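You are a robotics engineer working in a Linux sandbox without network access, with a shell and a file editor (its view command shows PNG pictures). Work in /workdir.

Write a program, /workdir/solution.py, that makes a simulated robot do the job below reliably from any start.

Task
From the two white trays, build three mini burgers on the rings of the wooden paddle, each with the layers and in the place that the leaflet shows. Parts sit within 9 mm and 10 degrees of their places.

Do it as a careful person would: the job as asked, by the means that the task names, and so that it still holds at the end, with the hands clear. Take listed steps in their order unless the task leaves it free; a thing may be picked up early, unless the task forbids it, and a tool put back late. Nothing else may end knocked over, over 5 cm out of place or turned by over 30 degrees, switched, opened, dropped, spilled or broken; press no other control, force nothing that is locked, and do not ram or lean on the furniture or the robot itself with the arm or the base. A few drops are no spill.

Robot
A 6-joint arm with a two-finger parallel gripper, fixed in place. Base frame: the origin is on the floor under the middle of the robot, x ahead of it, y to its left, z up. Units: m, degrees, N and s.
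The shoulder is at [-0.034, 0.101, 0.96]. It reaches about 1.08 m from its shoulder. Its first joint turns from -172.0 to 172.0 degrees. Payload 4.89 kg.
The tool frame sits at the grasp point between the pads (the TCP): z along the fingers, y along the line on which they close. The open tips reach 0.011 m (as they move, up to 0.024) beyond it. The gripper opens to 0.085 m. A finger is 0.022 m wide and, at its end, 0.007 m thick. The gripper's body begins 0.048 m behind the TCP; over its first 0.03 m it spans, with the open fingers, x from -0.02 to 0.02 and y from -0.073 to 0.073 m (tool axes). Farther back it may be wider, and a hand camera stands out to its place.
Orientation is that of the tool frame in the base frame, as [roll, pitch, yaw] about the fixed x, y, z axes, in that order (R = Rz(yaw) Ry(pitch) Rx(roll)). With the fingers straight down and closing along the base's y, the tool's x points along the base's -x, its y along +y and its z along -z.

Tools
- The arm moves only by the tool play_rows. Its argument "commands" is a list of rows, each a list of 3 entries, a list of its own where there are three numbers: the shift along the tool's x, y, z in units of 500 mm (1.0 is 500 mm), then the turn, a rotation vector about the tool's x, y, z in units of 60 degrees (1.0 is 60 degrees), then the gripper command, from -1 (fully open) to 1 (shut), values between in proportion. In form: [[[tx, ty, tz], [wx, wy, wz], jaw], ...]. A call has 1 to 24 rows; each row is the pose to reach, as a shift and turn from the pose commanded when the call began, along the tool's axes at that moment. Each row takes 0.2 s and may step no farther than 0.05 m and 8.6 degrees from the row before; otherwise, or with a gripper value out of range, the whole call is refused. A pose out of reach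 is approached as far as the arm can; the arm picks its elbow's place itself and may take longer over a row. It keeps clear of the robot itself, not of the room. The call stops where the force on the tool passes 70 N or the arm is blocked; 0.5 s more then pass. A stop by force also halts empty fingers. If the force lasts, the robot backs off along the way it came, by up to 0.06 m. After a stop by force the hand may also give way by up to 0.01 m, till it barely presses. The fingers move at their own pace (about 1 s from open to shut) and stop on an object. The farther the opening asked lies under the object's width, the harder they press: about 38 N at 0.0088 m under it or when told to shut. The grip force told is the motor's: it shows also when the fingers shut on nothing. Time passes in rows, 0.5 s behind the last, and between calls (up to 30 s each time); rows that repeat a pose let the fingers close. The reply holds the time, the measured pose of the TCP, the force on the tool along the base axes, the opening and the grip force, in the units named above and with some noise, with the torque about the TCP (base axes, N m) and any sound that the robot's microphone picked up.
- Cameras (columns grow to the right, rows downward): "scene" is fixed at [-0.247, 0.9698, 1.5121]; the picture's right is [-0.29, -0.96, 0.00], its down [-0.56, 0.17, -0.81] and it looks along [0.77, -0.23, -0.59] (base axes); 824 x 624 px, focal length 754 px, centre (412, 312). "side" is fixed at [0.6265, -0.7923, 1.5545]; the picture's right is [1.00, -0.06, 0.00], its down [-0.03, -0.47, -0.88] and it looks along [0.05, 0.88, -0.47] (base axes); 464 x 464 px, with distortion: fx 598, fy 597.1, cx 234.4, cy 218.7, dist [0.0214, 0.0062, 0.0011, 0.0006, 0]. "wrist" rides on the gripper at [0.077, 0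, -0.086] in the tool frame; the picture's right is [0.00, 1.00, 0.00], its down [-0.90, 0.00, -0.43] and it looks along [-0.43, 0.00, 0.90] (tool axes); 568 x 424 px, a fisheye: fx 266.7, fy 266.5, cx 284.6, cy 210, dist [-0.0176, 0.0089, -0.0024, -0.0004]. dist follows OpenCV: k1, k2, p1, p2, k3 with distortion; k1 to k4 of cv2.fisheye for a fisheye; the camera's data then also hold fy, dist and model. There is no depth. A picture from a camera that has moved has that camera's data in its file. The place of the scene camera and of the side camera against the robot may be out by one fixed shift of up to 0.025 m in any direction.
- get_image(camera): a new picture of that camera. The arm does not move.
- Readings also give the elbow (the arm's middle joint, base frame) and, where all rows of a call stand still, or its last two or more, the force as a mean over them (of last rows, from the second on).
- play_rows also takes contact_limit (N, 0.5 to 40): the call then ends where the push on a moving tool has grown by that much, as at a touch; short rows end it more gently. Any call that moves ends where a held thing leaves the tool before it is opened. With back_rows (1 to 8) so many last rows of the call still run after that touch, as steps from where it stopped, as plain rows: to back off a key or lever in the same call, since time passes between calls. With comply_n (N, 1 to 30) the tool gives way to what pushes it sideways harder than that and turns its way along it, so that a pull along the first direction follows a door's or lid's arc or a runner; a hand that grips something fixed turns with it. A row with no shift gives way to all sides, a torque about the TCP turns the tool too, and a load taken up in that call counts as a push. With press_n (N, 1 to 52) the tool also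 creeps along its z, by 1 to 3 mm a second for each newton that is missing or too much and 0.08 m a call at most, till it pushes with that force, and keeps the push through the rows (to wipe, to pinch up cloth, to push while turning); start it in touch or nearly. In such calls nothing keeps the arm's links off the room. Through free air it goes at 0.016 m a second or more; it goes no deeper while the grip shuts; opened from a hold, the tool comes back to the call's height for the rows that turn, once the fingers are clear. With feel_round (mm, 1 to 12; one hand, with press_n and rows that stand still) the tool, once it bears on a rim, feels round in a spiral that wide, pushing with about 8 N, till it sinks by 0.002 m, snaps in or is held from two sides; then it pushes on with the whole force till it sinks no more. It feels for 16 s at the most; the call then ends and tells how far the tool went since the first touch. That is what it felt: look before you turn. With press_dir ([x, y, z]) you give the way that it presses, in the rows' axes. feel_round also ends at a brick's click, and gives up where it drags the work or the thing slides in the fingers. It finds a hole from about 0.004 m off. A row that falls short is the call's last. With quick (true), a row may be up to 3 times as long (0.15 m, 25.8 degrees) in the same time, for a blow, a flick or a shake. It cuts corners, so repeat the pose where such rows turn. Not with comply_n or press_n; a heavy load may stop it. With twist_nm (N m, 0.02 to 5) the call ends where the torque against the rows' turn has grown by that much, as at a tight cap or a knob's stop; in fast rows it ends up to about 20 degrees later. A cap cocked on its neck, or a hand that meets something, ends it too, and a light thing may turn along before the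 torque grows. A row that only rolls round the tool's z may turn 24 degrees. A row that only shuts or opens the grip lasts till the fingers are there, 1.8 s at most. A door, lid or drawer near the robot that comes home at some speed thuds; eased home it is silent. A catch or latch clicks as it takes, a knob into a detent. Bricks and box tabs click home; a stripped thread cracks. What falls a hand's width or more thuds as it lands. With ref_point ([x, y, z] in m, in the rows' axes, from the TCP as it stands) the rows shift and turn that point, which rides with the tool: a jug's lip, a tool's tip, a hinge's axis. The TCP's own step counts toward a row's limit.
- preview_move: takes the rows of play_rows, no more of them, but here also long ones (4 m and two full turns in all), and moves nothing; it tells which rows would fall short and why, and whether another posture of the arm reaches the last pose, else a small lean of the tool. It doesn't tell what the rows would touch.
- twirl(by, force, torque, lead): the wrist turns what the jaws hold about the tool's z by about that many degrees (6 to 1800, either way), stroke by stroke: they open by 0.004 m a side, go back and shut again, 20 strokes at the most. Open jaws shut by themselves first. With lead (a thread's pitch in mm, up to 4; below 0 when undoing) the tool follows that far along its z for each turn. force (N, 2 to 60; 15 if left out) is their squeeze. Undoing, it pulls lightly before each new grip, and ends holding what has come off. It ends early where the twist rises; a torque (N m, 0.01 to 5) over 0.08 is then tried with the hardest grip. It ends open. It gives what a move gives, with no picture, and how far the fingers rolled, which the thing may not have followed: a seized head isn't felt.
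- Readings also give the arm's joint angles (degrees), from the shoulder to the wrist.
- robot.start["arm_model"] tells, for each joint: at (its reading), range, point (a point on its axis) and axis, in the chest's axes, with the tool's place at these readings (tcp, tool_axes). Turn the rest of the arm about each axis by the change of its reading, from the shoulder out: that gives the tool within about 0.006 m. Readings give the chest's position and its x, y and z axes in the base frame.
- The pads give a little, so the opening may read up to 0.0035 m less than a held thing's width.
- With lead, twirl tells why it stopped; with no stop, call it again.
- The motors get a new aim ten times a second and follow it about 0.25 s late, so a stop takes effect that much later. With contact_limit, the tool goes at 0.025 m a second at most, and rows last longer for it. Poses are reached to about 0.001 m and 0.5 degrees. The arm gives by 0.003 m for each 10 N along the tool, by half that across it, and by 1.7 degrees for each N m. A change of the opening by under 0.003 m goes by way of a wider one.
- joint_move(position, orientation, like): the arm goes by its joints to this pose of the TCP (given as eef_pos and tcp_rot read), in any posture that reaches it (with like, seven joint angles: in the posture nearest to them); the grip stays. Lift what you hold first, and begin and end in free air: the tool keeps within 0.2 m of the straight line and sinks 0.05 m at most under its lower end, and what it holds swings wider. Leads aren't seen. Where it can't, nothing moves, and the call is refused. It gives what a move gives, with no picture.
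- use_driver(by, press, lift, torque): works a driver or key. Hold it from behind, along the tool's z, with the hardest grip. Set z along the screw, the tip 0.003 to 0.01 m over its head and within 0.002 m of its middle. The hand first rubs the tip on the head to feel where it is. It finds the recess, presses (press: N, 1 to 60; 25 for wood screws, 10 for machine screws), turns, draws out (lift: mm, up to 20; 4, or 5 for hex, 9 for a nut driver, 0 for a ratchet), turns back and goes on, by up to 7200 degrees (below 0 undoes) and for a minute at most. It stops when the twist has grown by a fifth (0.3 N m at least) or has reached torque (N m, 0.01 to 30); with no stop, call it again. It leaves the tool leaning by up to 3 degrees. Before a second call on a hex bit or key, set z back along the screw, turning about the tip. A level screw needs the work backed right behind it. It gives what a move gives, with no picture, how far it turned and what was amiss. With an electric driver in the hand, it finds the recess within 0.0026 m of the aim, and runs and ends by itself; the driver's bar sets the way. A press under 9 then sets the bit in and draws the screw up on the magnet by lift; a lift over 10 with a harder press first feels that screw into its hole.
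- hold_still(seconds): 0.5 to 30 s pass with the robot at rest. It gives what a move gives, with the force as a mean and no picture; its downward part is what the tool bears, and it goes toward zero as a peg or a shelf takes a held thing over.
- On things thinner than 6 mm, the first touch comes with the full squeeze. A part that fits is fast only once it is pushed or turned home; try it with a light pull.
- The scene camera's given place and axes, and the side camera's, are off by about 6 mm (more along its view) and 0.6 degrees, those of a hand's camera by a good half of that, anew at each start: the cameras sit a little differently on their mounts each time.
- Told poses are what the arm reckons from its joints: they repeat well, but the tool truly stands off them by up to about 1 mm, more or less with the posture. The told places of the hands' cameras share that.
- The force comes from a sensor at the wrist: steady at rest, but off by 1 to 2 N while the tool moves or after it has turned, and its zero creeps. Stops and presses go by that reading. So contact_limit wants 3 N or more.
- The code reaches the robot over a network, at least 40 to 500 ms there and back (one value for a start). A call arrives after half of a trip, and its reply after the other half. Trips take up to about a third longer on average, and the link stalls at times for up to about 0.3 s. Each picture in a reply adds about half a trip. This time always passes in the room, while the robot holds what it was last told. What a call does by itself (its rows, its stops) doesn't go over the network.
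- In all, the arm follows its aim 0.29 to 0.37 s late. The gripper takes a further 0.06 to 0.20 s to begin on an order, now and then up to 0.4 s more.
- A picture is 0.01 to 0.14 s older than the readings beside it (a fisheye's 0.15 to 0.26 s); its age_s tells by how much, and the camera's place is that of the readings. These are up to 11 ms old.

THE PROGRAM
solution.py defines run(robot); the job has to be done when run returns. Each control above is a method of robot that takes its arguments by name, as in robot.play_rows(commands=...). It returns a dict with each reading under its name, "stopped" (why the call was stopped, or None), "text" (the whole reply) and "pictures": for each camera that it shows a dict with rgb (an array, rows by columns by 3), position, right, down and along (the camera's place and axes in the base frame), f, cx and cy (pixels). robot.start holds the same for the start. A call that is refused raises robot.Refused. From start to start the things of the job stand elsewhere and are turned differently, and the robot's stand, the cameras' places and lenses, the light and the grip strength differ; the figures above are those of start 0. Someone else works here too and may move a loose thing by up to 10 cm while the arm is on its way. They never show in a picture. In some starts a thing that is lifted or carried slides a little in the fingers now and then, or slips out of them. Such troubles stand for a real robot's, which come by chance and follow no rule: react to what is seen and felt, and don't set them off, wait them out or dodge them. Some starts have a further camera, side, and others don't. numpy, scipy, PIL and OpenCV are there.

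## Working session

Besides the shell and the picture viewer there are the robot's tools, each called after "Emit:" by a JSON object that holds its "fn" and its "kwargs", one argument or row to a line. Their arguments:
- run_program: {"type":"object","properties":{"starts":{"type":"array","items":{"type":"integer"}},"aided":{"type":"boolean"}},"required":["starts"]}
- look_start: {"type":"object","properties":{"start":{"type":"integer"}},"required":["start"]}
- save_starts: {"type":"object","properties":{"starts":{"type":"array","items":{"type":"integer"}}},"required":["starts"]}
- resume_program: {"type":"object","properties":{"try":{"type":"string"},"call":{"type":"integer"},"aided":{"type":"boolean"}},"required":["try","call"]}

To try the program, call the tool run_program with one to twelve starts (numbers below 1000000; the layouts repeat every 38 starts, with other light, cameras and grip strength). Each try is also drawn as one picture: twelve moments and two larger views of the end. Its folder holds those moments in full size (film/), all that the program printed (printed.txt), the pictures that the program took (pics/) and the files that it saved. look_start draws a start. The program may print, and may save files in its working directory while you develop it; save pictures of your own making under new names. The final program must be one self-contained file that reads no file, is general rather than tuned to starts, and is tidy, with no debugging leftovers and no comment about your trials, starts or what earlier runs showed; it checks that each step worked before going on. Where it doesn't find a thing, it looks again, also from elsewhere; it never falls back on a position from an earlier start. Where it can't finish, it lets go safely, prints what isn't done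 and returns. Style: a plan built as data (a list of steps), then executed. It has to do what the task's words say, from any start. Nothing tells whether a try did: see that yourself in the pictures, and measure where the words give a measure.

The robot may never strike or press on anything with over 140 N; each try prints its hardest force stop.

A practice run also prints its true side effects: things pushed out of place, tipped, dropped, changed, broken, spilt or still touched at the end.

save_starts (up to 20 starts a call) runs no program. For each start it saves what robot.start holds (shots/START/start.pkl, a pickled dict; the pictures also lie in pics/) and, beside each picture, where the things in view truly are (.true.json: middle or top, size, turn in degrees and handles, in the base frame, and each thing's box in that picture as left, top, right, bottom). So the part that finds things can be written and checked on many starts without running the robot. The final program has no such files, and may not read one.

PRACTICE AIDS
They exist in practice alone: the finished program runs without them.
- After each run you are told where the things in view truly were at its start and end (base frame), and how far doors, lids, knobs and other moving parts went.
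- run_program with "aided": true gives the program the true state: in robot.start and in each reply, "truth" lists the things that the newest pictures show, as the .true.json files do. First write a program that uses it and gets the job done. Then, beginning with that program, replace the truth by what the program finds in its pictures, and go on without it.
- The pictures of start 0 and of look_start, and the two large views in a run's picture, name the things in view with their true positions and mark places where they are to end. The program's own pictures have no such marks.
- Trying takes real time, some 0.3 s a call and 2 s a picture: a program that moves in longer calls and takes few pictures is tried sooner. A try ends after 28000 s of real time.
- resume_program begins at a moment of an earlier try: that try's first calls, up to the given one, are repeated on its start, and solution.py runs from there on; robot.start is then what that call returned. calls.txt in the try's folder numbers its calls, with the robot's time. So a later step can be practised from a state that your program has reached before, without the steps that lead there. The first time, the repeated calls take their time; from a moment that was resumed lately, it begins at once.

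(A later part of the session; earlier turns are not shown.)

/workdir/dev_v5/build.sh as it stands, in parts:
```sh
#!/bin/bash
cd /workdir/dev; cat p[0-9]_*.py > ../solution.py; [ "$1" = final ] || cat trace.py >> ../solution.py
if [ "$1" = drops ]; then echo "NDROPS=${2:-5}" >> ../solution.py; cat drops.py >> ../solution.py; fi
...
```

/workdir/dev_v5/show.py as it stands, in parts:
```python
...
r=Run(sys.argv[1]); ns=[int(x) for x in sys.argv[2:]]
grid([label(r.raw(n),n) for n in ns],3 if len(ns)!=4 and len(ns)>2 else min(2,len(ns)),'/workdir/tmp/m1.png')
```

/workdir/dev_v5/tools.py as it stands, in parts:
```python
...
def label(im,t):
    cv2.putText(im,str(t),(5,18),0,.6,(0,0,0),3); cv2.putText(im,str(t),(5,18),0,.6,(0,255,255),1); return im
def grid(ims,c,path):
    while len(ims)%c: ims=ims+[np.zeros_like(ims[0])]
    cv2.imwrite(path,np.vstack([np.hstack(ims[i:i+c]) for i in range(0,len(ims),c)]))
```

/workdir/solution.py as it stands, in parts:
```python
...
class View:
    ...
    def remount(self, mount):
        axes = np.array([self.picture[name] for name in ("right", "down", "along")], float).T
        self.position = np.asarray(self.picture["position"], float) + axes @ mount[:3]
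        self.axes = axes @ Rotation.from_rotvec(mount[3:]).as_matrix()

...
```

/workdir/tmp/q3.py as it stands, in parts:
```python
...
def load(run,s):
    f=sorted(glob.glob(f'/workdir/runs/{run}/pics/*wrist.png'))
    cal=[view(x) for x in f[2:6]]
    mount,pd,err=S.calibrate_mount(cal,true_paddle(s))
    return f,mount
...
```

Emit:
{"fn": "run_program", "kwargs": {
  "starts": [20411,31277,42960,53118,64733,75502,86049,97865,108334,219706,330581,441922]
}}

```text
start 20411: the program ran to its end; ended at 642 s after 288 calls; force stops 0; side effects: none; picture: runs/014_start20411/film.png
truly, at the start (base frame, m): serving paddle middle [0.558, 0.536, 0.808], turned -37.0 degrees; mini bun bottom middle [0.174, 0.751, 0.812], turned -47.0 degrees; fried mini patty middle [0.292, 0.934, 0.809], turned -144.0 degrees; cheese round middle [0.699, 0.247, 0.808], turned 140.0 degrees; fried mini patty middle [0.281, 0.735, 0.81], turned 141.0 degrees; onion slice middle [0.779, 0.175, 0.808], turned 48.0 degrees; mini bun top middle [0.349, 0.529, 0.812], turned -168.0 degrees; mini bun bottom middle [0.222, 0.797, 0.812], turned 94.0 degrees; cucumber slice middle [0.441, 0.47, 0.804], turned -116.0 degrees; fried mini patty middle [0.33, 0.781, 0.81], turned -78.0 degrees; cheese round middle [0.774, 0.33, 0.808], turned -172.0 degrees; small tomato slice middle [0.551, 0.366, 0.804], turned 4.0 degrees; mini bun top middle [0.339, 0.674, 0.816], turned -172.0 degrees; mini bun bottom middle [0.271, 0.843, 0.812], turned -125.0 degrees; small tomato slice middle [0.944, 0.214, 0.804], turned 175.0 degrees; fried mini patty middle [0.88, 0.095, 0.806], turned 61.0 degrees
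truly, at the end (base frame, m): serving paddle middle [0.558, 0.536, 0.808], turned -37.0 degrees; mini bun bottom middle [0.612, 0.494, 0.824], turned -94.0 degrees; fried mini patty middle [0.469, 0.604, 0.858], turned 157.0 degrees; cheese round middle [0.54, 0.549, 0.857], turned -132.0 degrees; fried mini patty middle [0.54, 0.549, 0.847], turned 144.0 degrees; onion slice middle [0.47, 0.604, 0.868], turned 90.0 degrees; mini bun top middle [0.54, 0.548, 0.882], turned -171.0 degrees; mini bun bottom middle [0.54, 0.55, 0.824], turned 63.0 degrees; cucumber slice middle [0.541, 0.548, 0.836], turned -118.0 degrees; fried mini patty middle [0.47, 0.602, 0.838], turned -145.0 degrees; cheese round middle [0.469, 0.603, 0.848], turned -169.0 degrees; small tomato slice middle [0.613, 0.494, 0.836], turned 1.0 degrees; mini bun top middle [0.612, 0.494, 0.883], turned -170.0 degrees; mini bun bottom middle [0.469, 0.604, 0.824], turned -172.0 degrees; small tomato slice middle [0.54, 0.55, 0.865], turned -159.0 degrees; fried mini patty middle [0.611, 0.494, 0.847], turned 58.0 degrees
All three burgers are built.

start 31277: the program ran to its end; ended at 574 s after 279 calls; force stops 0; side effects: none; picture: runs/014_start31277/film.png
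truly, at the start (base frame, m): serving paddle middle [0.523, 0.566, 0.808], turned -45.0 degrees; mini bun bottom middle [0.175, 0.776, 0.812], turned -45.0 degrees; fried mini patty middle [0.235, 0.716, 0.81], turned 2.0 degrees; cheese round middle [0.674, 0.278, 0.808], turned 2.0 degrees; fried mini patty middle [0.283, 0.764, 0.81], turned 143.0 degrees; onion slice middle [0.734, 0.218, 0.808], turned 49.0 degrees; mini bun top middle [0.426, 0.503, 0.812], turned 103.0 degrees; mini bun bottom middle [0.252, 0.846, 0.812], turned 40.0 degrees; cucumber slice middle [0.489, 0.444, 0.804], turned -33.0 degrees; fried mini patty middle [0.33, 0.811, 0.81], turned -76.0 degrees; cheese round middle [0.811, 0.162, 0.804], turned 135.0 degrees; small tomato slice middle [0.534, 0.387, 0.804], turned -50.0 degrees; mini bun top middle [0.375, 0.728, 0.816], turned -100.0 degrees; mini bun bottom middle [0.114, 0.841, 0.808], turned -65.0 degrees; small tomato slice middle [0.81, 0.313, 0.808], turned 130.0 degrees; fried mini patty middle [0.721, 0.325, 0.81], turned 143.0 degrees
truly, at the end (base frame, m): serving paddle middle [0.523, 0.566, 0.808], turned -45.0 degrees; mini bun bottom middle [0.508, 0.582, 0.824], turned -100.0 degrees; fried mini patty middle [0.444, 0.646, 0.858], turned -73.0 degrees; cheese round middle [0.444, 0.644, 0.848], turned -73.0 degrees; fried mini patty middle [0.444, 0.646, 0.838], turned 93.0 degrees; onion slice middle [0.445, 0.644, 0.868], turned -11.0 degrees; mini bun top middle [0.509, 0.581, 0.882], turned 103.0 degrees; mini bun bottom middle [0.443, 0.645, 0.824], turned 0.0 degrees; cucumber slice middle [0.509, 0.581, 0.836], turned -33.0 degrees; fried mini patty middle [0.508, 0.582, 0.847], turned -156.0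 degrees; cheese round middle [0.508, 0.581, 0.857], turned 135.0 degrees; small tomato slice middle [0.572, 0.518, 0.836], turned -51.0 degrees; mini bun top middle [0.443, 0.646, 0.885], turned -100.0 degrees; mini bun bottom middle [0.571, 0.52, 0.824], turned -64.0 degrees; small tomato slice middle [0.509, 0.581, 0.865], turned 85.0 degrees; fried mini patty middle [0.572, 0.519, 0.847], turned 143.0 degrees
All three burgers are built.

start 42960: the program ran to its end; ended at 582 s after 299 calls; force stops 0; side effects: none; picture: runs/014_start42960/film.png
truly, at the start (base frame, m): serving paddle middle [0.525, 0.501, 0.808], turned -48.0 degrees; mini bun bottom middle [0.105, 0.742, 0.808], turned -24.0 degrees; fried mini patty middle [0.235, 0.646, 0.81], turned 2.0 degrees; cheese round middle [0.839, 0.149, 0.804], turned 155.0 degrees; fried mini patty middle [0.283, 0.693, 0.81], turned 143.0 degrees; onion slice middle [0.734, 0.147, 0.808], turned 49.0 degrees; mini bun top middle [0.386, 0.492, 0.812], turned 126.0 degrees; mini bun bottom middle [0.196, 0.851, 0.808], turned -63.0 degrees; cucumber slice middle [0.801, 0.286, 0.808], turned 13.0 degrees; fried mini patty middle [0.446, 0.417, 0.806], turned 19.0 degrees; cheese round middle [0.502, 0.347, 0.804], turned -67.0 degrees; small tomato slice middle [0.614, 0.267, 0.808], turned -45.0 degrees; mini bun top middle [0.385, 0.674, 0.816], turned 138.0 degrees; mini bun bottom middle [0.27, 0.8, 0.812], turned -123.0 degrees; small tomato slice middle [0.883, 0.071, 0.804], turned -167.0 degrees; fried mini patty middle [0.721, 0.255, 0.81], turned 143.0 degrees
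truly, at the end (base frame, m): serving paddle middle [0.525, 0.501, 0.808], turned -48.0 degrees; mini bun bottom middle [0.57, 0.453, 0.824], turned -22.0 degrees; fried mini patty middle [0.453, 0.584, 0.858], turned 76.0 degrees; cheese round middle [0.513, 0.517, 0.857], turned 151.0 degrees; fried mini patty middle [0.512, 0.518, 0.847], turned -170.0 degrees; onion slice middle [0.45, 0.586, 0.868], turned -9.0 degrees; mini bun top middle [0.511, 0.517, 0.882], turned 118.0 degrees; mini bun bottom middle [0.51, 0.52, 0.824], turned -61.0 degrees; cucumber slice middle [0.513, 0.516, 0.836], turned 100.0 degrees; fried mini patty middle [0.451, 0.585, 0.838], turned 22.0 degrees; cheese round middle [0.451, 0.585, 0.848], turned -65.0 degrees; small tomato slice middle [0.573, 0.451, 0.836], turned 12.0 degrees; mini bun top middle [0.45, 0.585, 0.885], turned 94.0 degrees; mini bun bottom middle [0.45, 0.585, 0.824], turned 174.0 degrees; small tomato slice middle [0.512, 0.518, 0.865], turned -165.0 degrees; fried mini patty middle [0.572, 0.452, 0.847], turned 145.0 degrees
The fingers shut to 44 mm at the onion.
Setback: the onion is not where it was.
All three burgers are built.

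start 53118: the program ran to its end; ended at 560 s after 293 calls; force stops 0; side effects: none; picture: runs/014_start53118/film.png
truly, at the start (base frame, m): serving paddle middle [0.631, 0.458, 0.808], turned -44.0 degrees; mini bun bottom middle [0.197, 0.713, 0.808], turned 152.0 degrees; fried mini patty middle [0.327, 0.53, 0.806], turned -75.0 degrees; cheese round middle [0.834, 0.174, 0.808], turned 52.0 degrees; fried mini patty middle [0.354, 0.66, 0.81], turned -83.0 degrees; onion slice middle [0.92, 0.078, 0.804], turned -152.0 degrees; mini bun top middle [0.472, 0.445, 0.812], turned -95.0 degrees; mini bun bottom middle [0.298, 0.819, 0.808], turned -17.0 degrees; cucumber slice middle [0.601, 0.342, 0.804], turned -128.0 degrees; fried mini patty middle [0.436, 0.705, 0.81], turned -76.0 degrees; cheese round middle [0.875, 0.267, 0.808], turned -76.0 degrees; small tomato slice middle [0.72, 0.232, 0.808], turned -45.0 degrees; mini bun top middle [0.413, 0.569, 0.816], turned 40.0 degrees; mini bun bottom middle [0.374, 0.853, 0.811], turned 133.0 degrees; small tomato slice middle [1.01, 0.162, 0.804], turned 43.0 degrees; fried mini patty middle [1.034, 0.077, 0.806], turned 143.0 degrees
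truly, at the end (base frame, m): serving paddle middle [0.631, 0.458, 0.808], turned -44.0 degrees; mini bun bottom middle [0.677, 0.411, 0.824], turned 152.0 degrees; fried mini patty middle [0.614, 0.472, 0.847], turned -160.0 degrees; cheese round middle [0.615, 0.471, 0.857], turned 53.0 degrees; fried mini patty middle [0.678, 0.41, 0.847], turned -81.0 degrees; onion slice middle [0.55, 0.534, 0.868], turned -151.0 degrees; mini bun top middle [0.614, 0.473, 0.882], turned -93.0 degrees; mini bun bottom middle [0.613, 0.472, 0.824], turned -16.0 degrees; cucumber slice middle [0.614, 0.472, 0.836], turned -127.0 degrees; fried mini patty middle [0.55, 0.535, 0.838], turned -150.0 degrees; cheese round middle [0.551, 0.534, 0.848], turned -151.0 degrees; small tomato slice middle [0.679, 0.408, 0.836], turned -104.0 degrees; mini bun top middle [0.678, 0.411, 0.883], turned 41.0 degrees; mini bun bottom middle [0.55, 0.534, 0.824], turned -175.0 degrees; small tomato slice middle [0.614, 0.472, 0.865], turned 38.0 degrees; fried mini patty middle [0.549, 0.535, 0.858], turned -126.0 degrees
All three burgers are built.

start 64733: the program ran to its end; ended at 714 s after 298 calls; force stops 0; side effects: none; picture: runs/014_start64733/film.png
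truly, at the start (base frame, m): serving paddle middle [0.523, 0.636, 0.808], turned -45.0 degrees; mini bun bottom middle [0.175, 0.847, 0.812], turned -45.0 degrees; fried mini patty middle [0.235, 0.787, 0.81], turned 2.0 degrees; cheese round middle [0.936, 0.271, 0.804], turned 91.0 degrees; fried mini patty middle [0.318, 0.882, 0.81], turned 51.0 degrees; onion slice middle [0.734, 0.289, 0.808], turned 49.0 degrees; mini bun top middle [0.296, 0.727, 0.816], turned 49.0 degrees; mini bun bottom middle [0.096, 0.891, 0.808], turned 165.0 degrees; cucumber slice middle [0.623, 0.308, 0.804], turned -23.0 degrees; fried mini patty middle [0.194, 1.0, 0.806], turned 141.0 degrees; cheese round middle [0.745, 0.479, 0.808], turned 167.0 degrees; small tomato slice middle [0.614, 0.409, 0.808], turned -45.0 degrees; mini bun top middle [0.37, 0.644, 0.812], turned -154.0 degrees; mini bun bottom middle [0.27, 0.942, 0.812], turned -123.0 degrees; small tomato slice middle [0.781, 0.336, 0.808], turned -170.0 degrees; fried mini patty middle [0.721, 0.396, 0.81], turned 143.0 degrees
truly, at the end (base frame, m): serving paddle middle [0.523, 0.636, 0.808], turned -45.0 degrees; mini bun bottom middle [0.508, 0.652, 0.824], turned -105.0 degrees; fried mini patty middle [0.508, 0.652, 0.847], turned 72.0 degrees; cheese round middle [0.507, 0.652, 0.857], turned 101.0 degrees; fried mini patty middle [0.445, 0.714, 0.838], turned -19.0 degrees; onion slice middle [0.443, 0.715, 0.868], turned 104.0 degrees; mini bun top middle [0.571, 0.588, 0.883], turned 99.0 degrees; mini bun bottom middle [0.571, 0.589, 0.824], turned 166.0 degrees; cucumber slice middle [0.509, 0.651, 0.836], turned 66.0 degrees; fried mini patty middle [0.443, 0.716, 0.858], turned 161.0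 degrees; cheese round middle [0.445, 0.715, 0.848], turned -103.0 degrees; small tomato slice middle [0.571, 0.587, 0.836], turned 14.0 degrees; mini bun top middle [0.443, 0.716, 0.885], turned 171.0 degrees; mini bun bottom middle [0.444, 0.716, 0.824], turned -127.0 degrees; small tomato slice middle [0.508, 0.651, 0.865], turned 154.0 degrees; fried mini patty middle [0.572, 0.587, 0.847], turned 143.0 degrees
Setback: the bun bottom is not where it was.
All three burgers are built.

start 75502: the program ran to its end; ended at 559 s after 277 calls; force stops 0; side effects: none; picture: runs/014_start75502/film.png
truly, at the start (base frame, m): serving paddle middle [0.615, 0.509, 0.808], turned -42.0 degrees; mini bun bottom middle [0.246, 0.706, 0.812], turned -45.0 degrees; fried mini patty middle [0.306, 0.646, 0.81], turned 2.0 degrees; cheese round middle [0.711, 0.291, 0.808], turned 83.0 degrees; fried mini patty middle [0.354, 0.693, 0.81], turned 143.0 degrees; onion slice middle [0.798, 0.133, 0.808], turned 50.0 degrees; mini bun top middle [0.366, 0.585, 0.816], turned 49.0 degrees; mini bun bottom middle [0.312, 0.892, 0.808], turned 53.0 degrees; cucumber slice middle [0.545, 0.384, 0.804], turned -138.0 degrees; fried mini patty middle [0.401, 0.74, 0.81], turned -76.0 degrees; cheese round middle [0.829, 0.289, 0.808], turned -75.0 degrees; small tomato slice middle [0.621, 0.338, 0.804], turned -30.0 degrees; mini bun top middle [0.502, 0.461, 0.812], turned 6.0 degrees; mini bun bottom middle [0.341, 0.8, 0.812], turned -123.0 degrees; small tomato slice middle [0.844, 0.182, 0.808], turned -169.0 degrees; fried mini patty middle [0.783, 0.24, 0.81], turned 144.0 degrees
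truly, at the end (base frame, m): serving paddle middle [0.615, 0.509, 0.808], turned -42.0 degrees; mini bun bottom middle [0.596, 0.525, 0.824], turned -97.0 degrees; fried mini patty middle [0.531, 0.585, 0.858], turned -66.0 degrees; cheese round middle [0.533, 0.585, 0.848], turned 85.0 degrees; fried mini patty middle [0.598, 0.524, 0.847], turned 95.0 degrees; onion slice middle [0.532, 0.585, 0.868], turned -2.0 degrees; mini bun top middle [0.663, 0.464, 0.883], turned 1.0 degrees; mini bun bottom middle [0.664, 0.464, 0.824], turned 102.0 degrees; cucumber slice middle [0.598, 0.523, 0.836], turned -136.0 degrees; fried mini patty middle [0.531, 0.586, 0.838], turned -148.0 degrees; cheese round middle [0.597, 0.525, 0.857], turned -146.0 degrees; small tomato slice middle [0.665, 0.462, 0.836], turned -33.0 degrees; mini bun top middle [0.598, 0.525, 0.882], turned 9.0 degrees; mini bun bottom middle [0.531, 0.586, 0.824], turned 149.0 degrees; small tomato slice middle [0.598, 0.524, 0.865], turned -167.0 degrees; fried mini patty middle [0.663, 0.463, 0.847], turned 97.0 degrees
All three burgers are built.

start 86049: the program ran to its end; ended at 570 s after 286 calls; force stops 0; side effects: none; picture: runs/014_start86049/film.png
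truly, at the start (base frame, m): serving paddle middle [0.629, 0.601, 0.808], turned -45.0 degrees; mini bun bottom middle [0.178, 0.819, 0.808], turned -40.0 degrees; fried mini patty middle [0.342, 0.752, 0.81], turned 2.0 degrees; cheese round middle [0.631, 0.404, 0.804], turned -32.0 degrees; fried mini patty middle [0.389, 0.799, 0.81], turned 143.0 degrees; onion slice middle [1.037, 0.238, 0.804], turned 22.0 degrees; mini bun top middle [0.462, 0.637, 0.812], turned -39.0 degrees; mini bun bottom middle [0.316, 0.866, 0.812], turned -58.0 degrees; cucumber slice middle [0.485, 0.554, 0.804], turned -30.0 degrees; fried mini patty middle [0.436, 0.846, 0.81], turned -76.0 degrees; cheese round middle [0.909, 0.356, 0.808], turned 113.0 degrees; small tomato slice middle [0.587, 0.488, 0.804], turned -10.0 degrees; mini bun top middle [0.449, 0.739, 0.816], turned -170.0 degrees; mini bun bottom middle [0.3, 0.964, 0.808], turned -132.0 degrees; small tomato slice middle [0.863, 0.272, 0.808], turned 117.0 degrees; fried mini patty middle [0.778, 0.365, 0.81], turned 172.0 degrees
truly, at the end (base frame, m): serving paddle middle [0.629, 0.601, 0.808], turned -45.0 degrees; mini bun bottom middle [0.676, 0.555, 0.824], turned -39.0 degrees; fried mini patty middle [0.553, 0.681, 0.858], turned 77.0 degrees; cheese round middle [0.552, 0.681, 0.848], turned -33.0 degrees; fried mini patty middle [0.55, 0.683, 0.838], turned 92.0 degrees; onion slice middle [0.55, 0.683, 0.868], turned -9.0 degrees; mini bun top middle [0.551, 0.683, 0.885], turned -70.0 degrees; mini bun bottom middle [0.551, 0.682, 0.824], turned -58.0 degrees; cucumber slice middle [0.615, 0.617, 0.836], turned -31.0 degrees; fried mini patty middle [0.613, 0.619, 0.847], turned -156.0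 degrees; cheese round middle [0.616, 0.617, 0.857], turned 113.0 degrees; small tomato slice middle [0.679, 0.553, 0.836], turned -10.0 degrees; mini bun top middle [0.617, 0.615, 0.882], turned -130.0 degrees; mini bun bottom middle [0.615, 0.618, 0.824], turned -92.0 degrees; small tomato slice middle [0.616, 0.618, 0.865], turned 118.0 degrees; fried mini patty middle [0.678, 0.553, 0.847], turned 172.0 degrees
All three burgers are built.

start 97865: the program ran to its end; ended at 674 s after 294 calls; force stops 0; side effects: none; picture: runs/014_start97865/film.png
truly, at the start (base frame, m): serving paddle middle [0.635, 0.541, 0.808], turned -46.0 degrees; mini bun bottom middle [0.311, 0.777, 0.812], turned 55.0 degrees; fried mini patty middle [0.485, 0.526, 0.806], turned 56.0 degrees; cheese round middle [0.776, 0.27, 0.808], turned -65.0 degrees; fried mini patty middle [0.389, 0.728, 0.81], turned 143.0 degrees; onion slice middle [0.977, 0.086, 0.804], turned 72.0 degrees; mini bun top middle [0.256, 0.672, 0.812], turned 53.0 degrees; mini bun bottom middle [0.361, 0.835, 0.812], turned -132.0 degrees; cucumber slice middle [0.727, 0.335, 0.808], turned 126.0 degrees; fried mini patty middle [0.436, 0.776, 0.81], turned -76.0 degrees; cheese round middle [0.875, 0.338, 0.808], turned -76.0 degrees; small tomato slice middle [0.554, 0.436, 0.804], turned -83.0 degrees; mini bun top middle [0.449, 0.668, 0.816], turned -170.0 degrees; mini bun bottom middle [0.255, 0.84, 0.808], turned 139.0 degrees; small tomato slice middle [1.059, 0.183, 0.804], turned 105.0 degrees; fried mini patty middle [0.607, 0.377, 0.806], turned -43.0 degrees
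truly, at the end (base frame, m): serving paddle middle [0.635, 0.541, 0.808], turned -46.0 degrees; mini bun bottom middle [0.619, 0.559, 0.824], turned 54.0 degrees; fried mini patty middle [0.558, 0.623, 0.838], turned 55.0 degrees; cheese round middle [0.558, 0.623, 0.848], turned -67.0 degrees; fried mini patty middle [0.558, 0.623, 0.858], turned 142.0 degrees; onion slice middle [0.559, 0.623, 0.868], turned 86.0 degrees; mini bun top middle [0.682, 0.493, 0.883], turned -32.0 degrees; mini bun bottom middle [0.557, 0.623, 0.824], turned -133.0 degrees; cucumber slice middle [0.621, 0.558, 0.836], turned 124.0 degrees; fried mini patty middle [0.681, 0.494, 0.847], turned -151.0 degrees; cheese round middle [0.619, 0.559, 0.857], turned -151.0 degrees; small tomato slice middle [0.682, 0.494, 0.836], turned -84.0 degrees; mini bun top middle [0.619, 0.559, 0.882], turned -172.0 degrees; mini bun bottom middle [0.682, 0.493, 0.824], turned 138.0 degrees; small tomato slice middle [0.621, 0.558, 0.865], turned 84.0 degrees; fried mini patty middle [0.62, 0.558, 0.847], turned -44.0 degrees
All three burgers are built.

start 108334: the program ran to its end; ended at 665 s after 278 calls; force stops 0; side effects: none; picture: runs/014_start108334/film.png
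truly, at the start (base frame, m): serving paddle middle [0.614, 0.509, 0.808], turned -42.0 degrees; mini bun bottom middle [0.246, 0.706, 0.812], turned -45.0 degrees; fried mini patty middle [0.306, 0.646, 0.81], turned 2.0 degrees; cheese round middle [0.711, 0.291, 0.808], turned 83.0 degrees; fried mini patty middle [0.353, 0.693, 0.81], turned 143.0 degrees; onion slice middle [0.798, 0.134, 0.808], turned 51.0 degrees; mini bun top middle [0.366, 0.586, 0.816], turned 49.0 degrees; mini bun bottom middle [0.312, 0.893, 0.808], turned 53.0 degrees; cucumber slice middle [0.545, 0.384, 0.804], turned -138.0 degrees; fried mini patty middle [0.401, 0.741, 0.81], turned -76.0 degrees; cheese round middle [0.829, 0.289, 0.808], turned -74.0 degrees; small tomato slice middle [0.621, 0.339, 0.804], turned -30.0 degrees; mini bun top middle [0.502, 0.461, 0.812], turned 6.0 degrees; mini bun bottom middle [0.341, 0.801, 0.812], turned -123.0 degrees; small tomato slice middle [0.844, 0.182, 0.808], turned -168.0 degrees; fried mini patty middle [0.783, 0.241, 0.81], turned 145.0 degrees
truly, at the end (base frame, m): serving paddle middle [0.614, 0.509, 0.808], turned -42.0 degrees; mini bun bottom middle [0.598, 0.526, 0.824], turned -98.0 degrees; fried mini patty middle [0.531, 0.586, 0.858], turned -66.0 degrees; cheese round middle [0.532, 0.585, 0.848], turned 86.0 degrees; fried mini patty middle [0.599, 0.525, 0.847], turned 96.0 degrees; onion slice middle [0.532, 0.585, 0.868], turned -37.0 degrees; mini bun top middle [0.664, 0.465, 0.883], turned -3.0 degrees; mini bun bottom middle [0.665, 0.464, 0.824], turned 102.0 degrees; cucumber slice middle [0.599, 0.524, 0.836], turned -135.0 degrees; fried mini patty middle [0.532, 0.585, 0.838], turned -148.0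 degrees; cheese round middle [0.599, 0.525, 0.857], turned -152.0 degrees; small tomato slice middle [0.664, 0.464, 0.836], turned -31.0 degrees; mini bun top middle [0.598, 0.524, 0.882], turned 9.0 degrees; mini bun bottom middle [0.532, 0.586, 0.824], turned 149.0 degrees; small tomato slice middle [0.599, 0.525, 0.865], turned -171.0 degrees; fried mini patty middle [0.665, 0.464, 0.847], turned 97.0 degrees
All three burgers are built.

start 219706: the program ran to its end; ended at 665 s after 286 calls; force stops 0; side effects: none; picture: runs/014_start219706/film.png
truly, at the start (base frame, m): serving paddle middle [0.575, 0.617, 0.808], turned -49.0 degrees; mini bun bottom middle [0.211, 0.812, 0.812], turned -45.0 degrees; fried mini patty middle [0.271, 0.752, 0.81], turned 2.0 degrees; cheese round middle [0.687, 0.239, 0.804], turned -93.0 degrees; fried mini patty middle [0.481, 0.548, 0.806], turned 153.0 degrees; onion slice middle [0.848, 0.147, 0.804], turned 78.0 degrees; mini bun top middle [0.331, 0.692, 0.816], turned 49.0 degrees; mini bun bottom middle [0.258, 0.859, 0.812], turned 96.0 degrees; cucumber slice middle [0.697, 0.421, 0.808], turned 96.0 degrees; fried mini patty middle [0.204, 0.931, 0.806], turned 54.0 degrees; cheese round middle [0.806, 0.417, 0.808], turned 24.0 degrees; small tomato slice middle [0.558, 0.449, 0.804], turned 37.0 degrees; mini bun top middle [0.422, 0.609, 0.812], turned 44.0 degrees; mini bun bottom middle [0.305, 0.907, 0.812], turned -123.0 degrees; small tomato slice middle [0.817, 0.301, 0.808], turned -170.0 degrees; fried mini patty middle [0.757, 0.361, 0.81], turned 143.0 degrees
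truly, at the end (base frame, m): serving paddle middle [0.575, 0.617, 0.808], turned -49.0 degrees; mini bun bottom middle [0.62, 0.565, 0.824], turned 6.0 degrees; fried mini patty middle [0.562, 0.633, 0.847], turned 68.0 degrees; cheese round middle [0.563, 0.633, 0.857], turned -3.0 degrees; fried mini patty middle [0.505, 0.702, 0.838], turned 152.0 degrees; onion slice middle [0.505, 0.702, 0.868], turned 77.0 degrees; mini bun top middle [0.621, 0.565, 0.883], turned 94.0 degrees; mini bun bottom middle [0.563, 0.633, 0.824], turned 131.0 degrees; cucumber slice middle [0.562, 0.634, 0.836], turned 131.0 degrees; fried mini patty middle [0.503, 0.703, 0.858], turned 54.0 degrees; cheese round middle [0.505, 0.702, 0.848], turned 105.0 degrees; small tomato slice middle [0.621, 0.565, 0.836], turned 37.0 degrees; mini bun top middle [0.562, 0.634, 0.882], turned 43.0 degrees; mini bun bottom middle [0.503, 0.703, 0.824], turned 172.0 degrees; small tomato slice middle [0.562, 0.634, 0.865], turned -170.0 degrees; fried mini patty middle [0.621, 0.565, 0.847], turned 143.0 degrees
All three burgers are built.

start 330581: the program ran to its end; ended at 675 s after 307 calls; force stops 0; side effects: none; picture: runs/014_start330581/film.png
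truly, at the start (base frame, m): serving paddle middle [0.523, 0.637, 0.808], turned -45.0 degrees; mini bun bottom middle [0.175, 0.847, 0.812], turned -45.0 degrees; fried mini patty middle [0.235, 0.787, 0.81], turned 2.0 degrees; cheese round middle [0.936, 0.271, 0.804], turned 91.0 degrees; fried mini patty middle [0.318, 0.883, 0.81], turned 51.0 degrees; onion slice middle [0.734, 0.289, 0.808], turned 49.0 degrees; mini bun top middle [0.295, 0.727, 0.816], turned 49.0 degrees; mini bun bottom middle [0.096, 0.891, 0.808], turned 165.0 degrees; cucumber slice middle [0.623, 0.308, 0.804], turned -23.0 degrees; fried mini patty middle [0.193, 1.0, 0.806], turned 141.0 degrees; cheese round middle [0.745, 0.479, 0.808], turned 167.0 degrees; small tomato slice middle [0.614, 0.409, 0.808], turned -45.0 degrees; mini bun top middle [0.37, 0.644, 0.812], turned -154.0 degrees; mini bun bottom middle [0.27, 0.942, 0.812], turned -123.0 degrees; small tomato slice middle [0.781, 0.336, 0.808], turned -170.0 degrees; fried mini patty middle [0.721, 0.396, 0.81], turned 143.0 degrees
truly, at the end (base frame, m): serving paddle middle [0.523, 0.637, 0.808], turned -45.0 degrees; mini bun bottom middle [0.507, 0.651, 0.824], turned 5.0 degrees; fried mini patty middle [0.508, 0.651, 0.847], turned -68.0 degrees; cheese round middle [0.506, 0.652, 0.857], turned 91.0 degrees; fried mini patty middle [0.444, 0.713, 0.838], turned -18.0 degrees; onion slice middle [0.443, 0.715, 0.868], turned 94.0 degrees; mini bun top middle [0.571, 0.588, 0.883], turned -5.0 degrees; mini bun bottom middle [0.572, 0.588, 0.824], turned 166.0 degrees; cucumber slice middle [0.509, 0.65, 0.836], turned -113.0 degrees; fried mini patty middle [0.442, 0.716, 0.858], turned 162.0 degrees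; cheese round middle [0.444, 0.714, 0.848], turned 78.0 degrees; small tomato slice middle [0.571, 0.588, 0.836], turned 46.0 degrees; mini bun top middle [0.443, 0.715, 0.885], turned 172.0 degrees; mini bun bottom middle [0.444, 0.713, 0.824], turned 163.0 degrees; small tomato slice middle [0.508, 0.651, 0.865], turned 160.0 degrees; fried mini patty middle [0.571, 0.588, 0.847], turned 144.0 degrees
The fingers shut to 46 mm at the cheese.
Setback: the cheese is not where it was.
All three burgers are built.

start 441922: the program ran to its end; ended at 590 s after 281 calls; force stops 0; side effects: none; picture: runs/014_start441922/film.png
truly, at the start (base frame, m): serving paddle middle [0.525, 0.501, 0.808], turned -48.0 degrees; mini bun bottom middle [0.105, 0.742, 0.808], turned -24.0 degrees; fried mini patty middle [0.235, 0.646, 0.81], turned 2.0 degrees; cheese round middle [0.839, 0.149, 0.804], turned 155.0 degrees; fried mini patty middle [0.283, 0.693, 0.81], turned 143.0 degrees; onion slice middle [0.734, 0.147, 0.808], turned 49.0 degrees; mini bun top middle [0.386, 0.492, 0.812], turned 126.0 degrees; mini bun bottom middle [0.196, 0.851, 0.808], turned -63.0 degrees; cucumber slice middle [0.801, 0.286, 0.808], turned 13.0 degrees; fried mini patty middle [0.446, 0.417, 0.806], turned 19.0 degrees; cheese round middle [0.502, 0.347, 0.804], turned -67.0 degrees; small tomato slice middle [0.614, 0.267, 0.808], turned -45.0 degrees; mini bun top middle [0.385, 0.674, 0.816], turned 138.0 degrees; mini bun bottom middle [0.27, 0.8, 0.812], turned -123.0 degrees; small tomato slice middle [0.883, 0.071, 0.804], turned -167.0 degrees; fried mini patty middle [0.721, 0.255, 0.81], turned 143.0 degrees
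truly, at the end (base frame, m): serving paddle middle [0.525, 0.501, 0.808], turned -48.0 degrees; mini bun bottom middle [0.57, 0.451, 0.824], turned -27.0 degrees; fried mini patty middle [0.449, 0.584, 0.858], turned 75.0 degrees; cheese round middle [0.51, 0.516, 0.857], turned 151.0 degrees; fried mini patty middle [0.509, 0.518, 0.847], turned -170.0 degrees; onion slice middle [0.449, 0.585, 0.868], turned 106.0 degrees; mini bun top middle [0.509, 0.517, 0.882], turned 138.0 degrees; mini bun bottom middle [0.51, 0.517, 0.824], turned -60.0 degrees; cucumber slice middle [0.509, 0.518, 0.836], turned 100.0 degrees; fried mini patty middle [0.449, 0.583, 0.838], turned 16.0 degrees; cheese round middle [0.449, 0.584, 0.848], turned -64.0 degrees; small tomato slice middle [0.569, 0.451, 0.836], turned 7.0 degrees; mini bun top middle [0.448, 0.585, 0.885], turned 171.0 degrees; mini bun bottom middle [0.448, 0.585, 0.824], turned -36.0 degrees; small tomato slice middle [0.509, 0.517, 0.865], turned -164.0 degrees; fried mini patty middle [0.571, 0.45, 0.847], turned 145.0 degrees
All three burgers are built.
```

```bash
cd /workdir && python3 - <<'E'
src=open('tmp/meas.py').read()
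new='''R={20411:(558,536,-37,'612 494 824 469 604 858 540 549 857 540 549 847 470 604 868 540 548 882 540 550 824 541 548 836 470 602 838 469 603 848 613 494 836 612 494 883 469 604 824 540 550 865 611 494 847'),
31277:(523,566,-45,'508 582 824 444 646 858 444 644 848 444 646 838 445 644 868 509 581 882 443 645 824 509 581 836 508 582 847 508 581 857 572 518 836 443 646 885 571 520 824 509 581 865 572 519 847'),
42960:(525,501,-48,'570 453 824 453 584 858 513 517 857 512 518 847 450 586 868 511 517 882 510 520 824 513 516 836 451 585 838 451 585 848 573 451 836 450 585 885 450 585 824 512 518 865 572 452 847'),
53118:(631,458,-44,'677 411 824 614 472 847 615 471 857 678 410 847 550 534 868 614 473 882 613 472 824 614 472 836 550 535 838 551 534 848 679 408 836 678 411 883 550 534 824 614 472 865 549 535 858'),
64733:(523,636,-45,'508 652 824 508 652 847 507 652 857 445 714 838 443 715 868 571 588 883 571 589 824 509 651 836 443 716 858 445 715 848 571 587 836 443 716 885 444 716 824 508 651 865 572 587 847'),
75502:(615,509,-42,'596 525 824 531 585 858 533 585 848 598 524 847 532 585 868 663 464 883 664 464 824 598 523 836 531 586 838 597 525 857 665 462 836 598 525 882 531 586 824 598 524 865 663 463 847'),
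86049:(629,601,-45,'676 555 824 553 681 858 552 681 848 550 683 838 550 683 868 551 683 885 551 682 824 615 617 836 613 619 847 616 617 857 679 553 836 617 615 882 615 618 824 616 618 865 678 553 847'),
97865:(635,541,-46,'619 559 824 558 623 838 558 623 848 558 623 858 559 623 868 682 493 883 557 623 824 621 558 836 681 494 847 619 559 857 682 494 836 619 559 882 682 493 824 621 558 865 620 558 847'),
108334:(614,509,-42,'598 526 824 531 586 858 532 585 848 599 525 847 532 585 868 664 465 883 665 464 824 599 524 836 532 585 838 599 525 857 664 464 836 598 524 882 532 586 824 599 525 865 665 464 847'),
219706:(575,617,-49,'620 565 824 562 633 847 563 633 857 505 702 838 505 702 868 621 565 883 563 633 824 562 634 836 503 703 858 505 702 848 621 565 836 562 634 882 503 703 824 562 634 865 621 565 847'),
330581:(523,637,-45,'507 651 824 508 651 847 506 652 857 444 713 838 443 715 868 571 588 883 572 588 824 509 650 836 442 716 858 444 714 848 571 588 836 443 715 885 444 713 824 508 651 865 571 588 847'),
441922:(525,501,-48,'570 451 824 449 584 858 510 516 857 509 518 847 449 585 868 509 517 882 510 517 824 509 518 836 449 583 838 449 584 848 569 451 836 448 585 885 448 585 824 509 517 865 571 450 847')}
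'''
exec(src[:src.index('R={')]+new+src[src.index('H=dict'):])
import cv2,glob,sys,json
sys.path.insert(0,'/workdir/dev'); from tools import grid,label
ims=[]
for s in R:
    f=[x for x in sorted(glob.glob(f'/workdir/runs/014_start{s}/pics/*wrist.png')) if json.load(open(x[:-3]+'json'))['position'][2]>1.11]
    ims.append(label(cv2.imread(f[-1])[0:380,164:404].copy(),s))
grid(ims,6,'/workdir/tmp/m1.png')
E
cmp solution.py runs/014_start20411/solution.py && echo same
```

```text
20411 worst 2.0 mm distinct places 15
31277 worst 2.1 mm distinct places 15
42960 worst 3.1 mm distinct places 15
53118 worst 3.0 mm distinct places 15
64733 worst 1.7 mm distinct places 15
75502 worst 2.9 mm distinct places 15
86049 worst 3.9 mm distinct places 15
97865 worst 2.4 mm distinct places 15
108334 worst 2.4 mm distinct places 15
219706 worst 3.5 mm distinct places 15
330581 worst 3.2 mm distinct places 15
441922 worst 2.3 mm distinct places 15
same
```

View /workdir/tmp/m1.png

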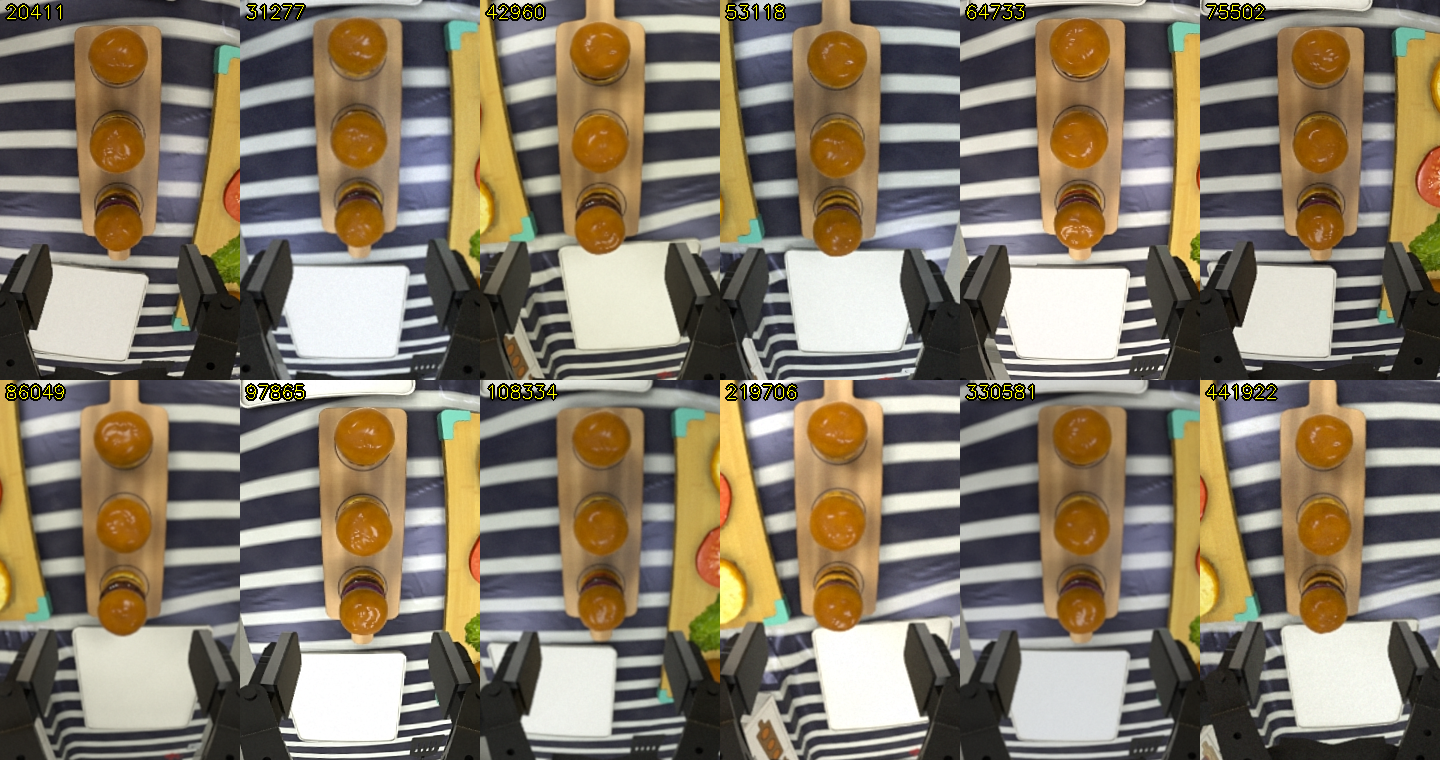

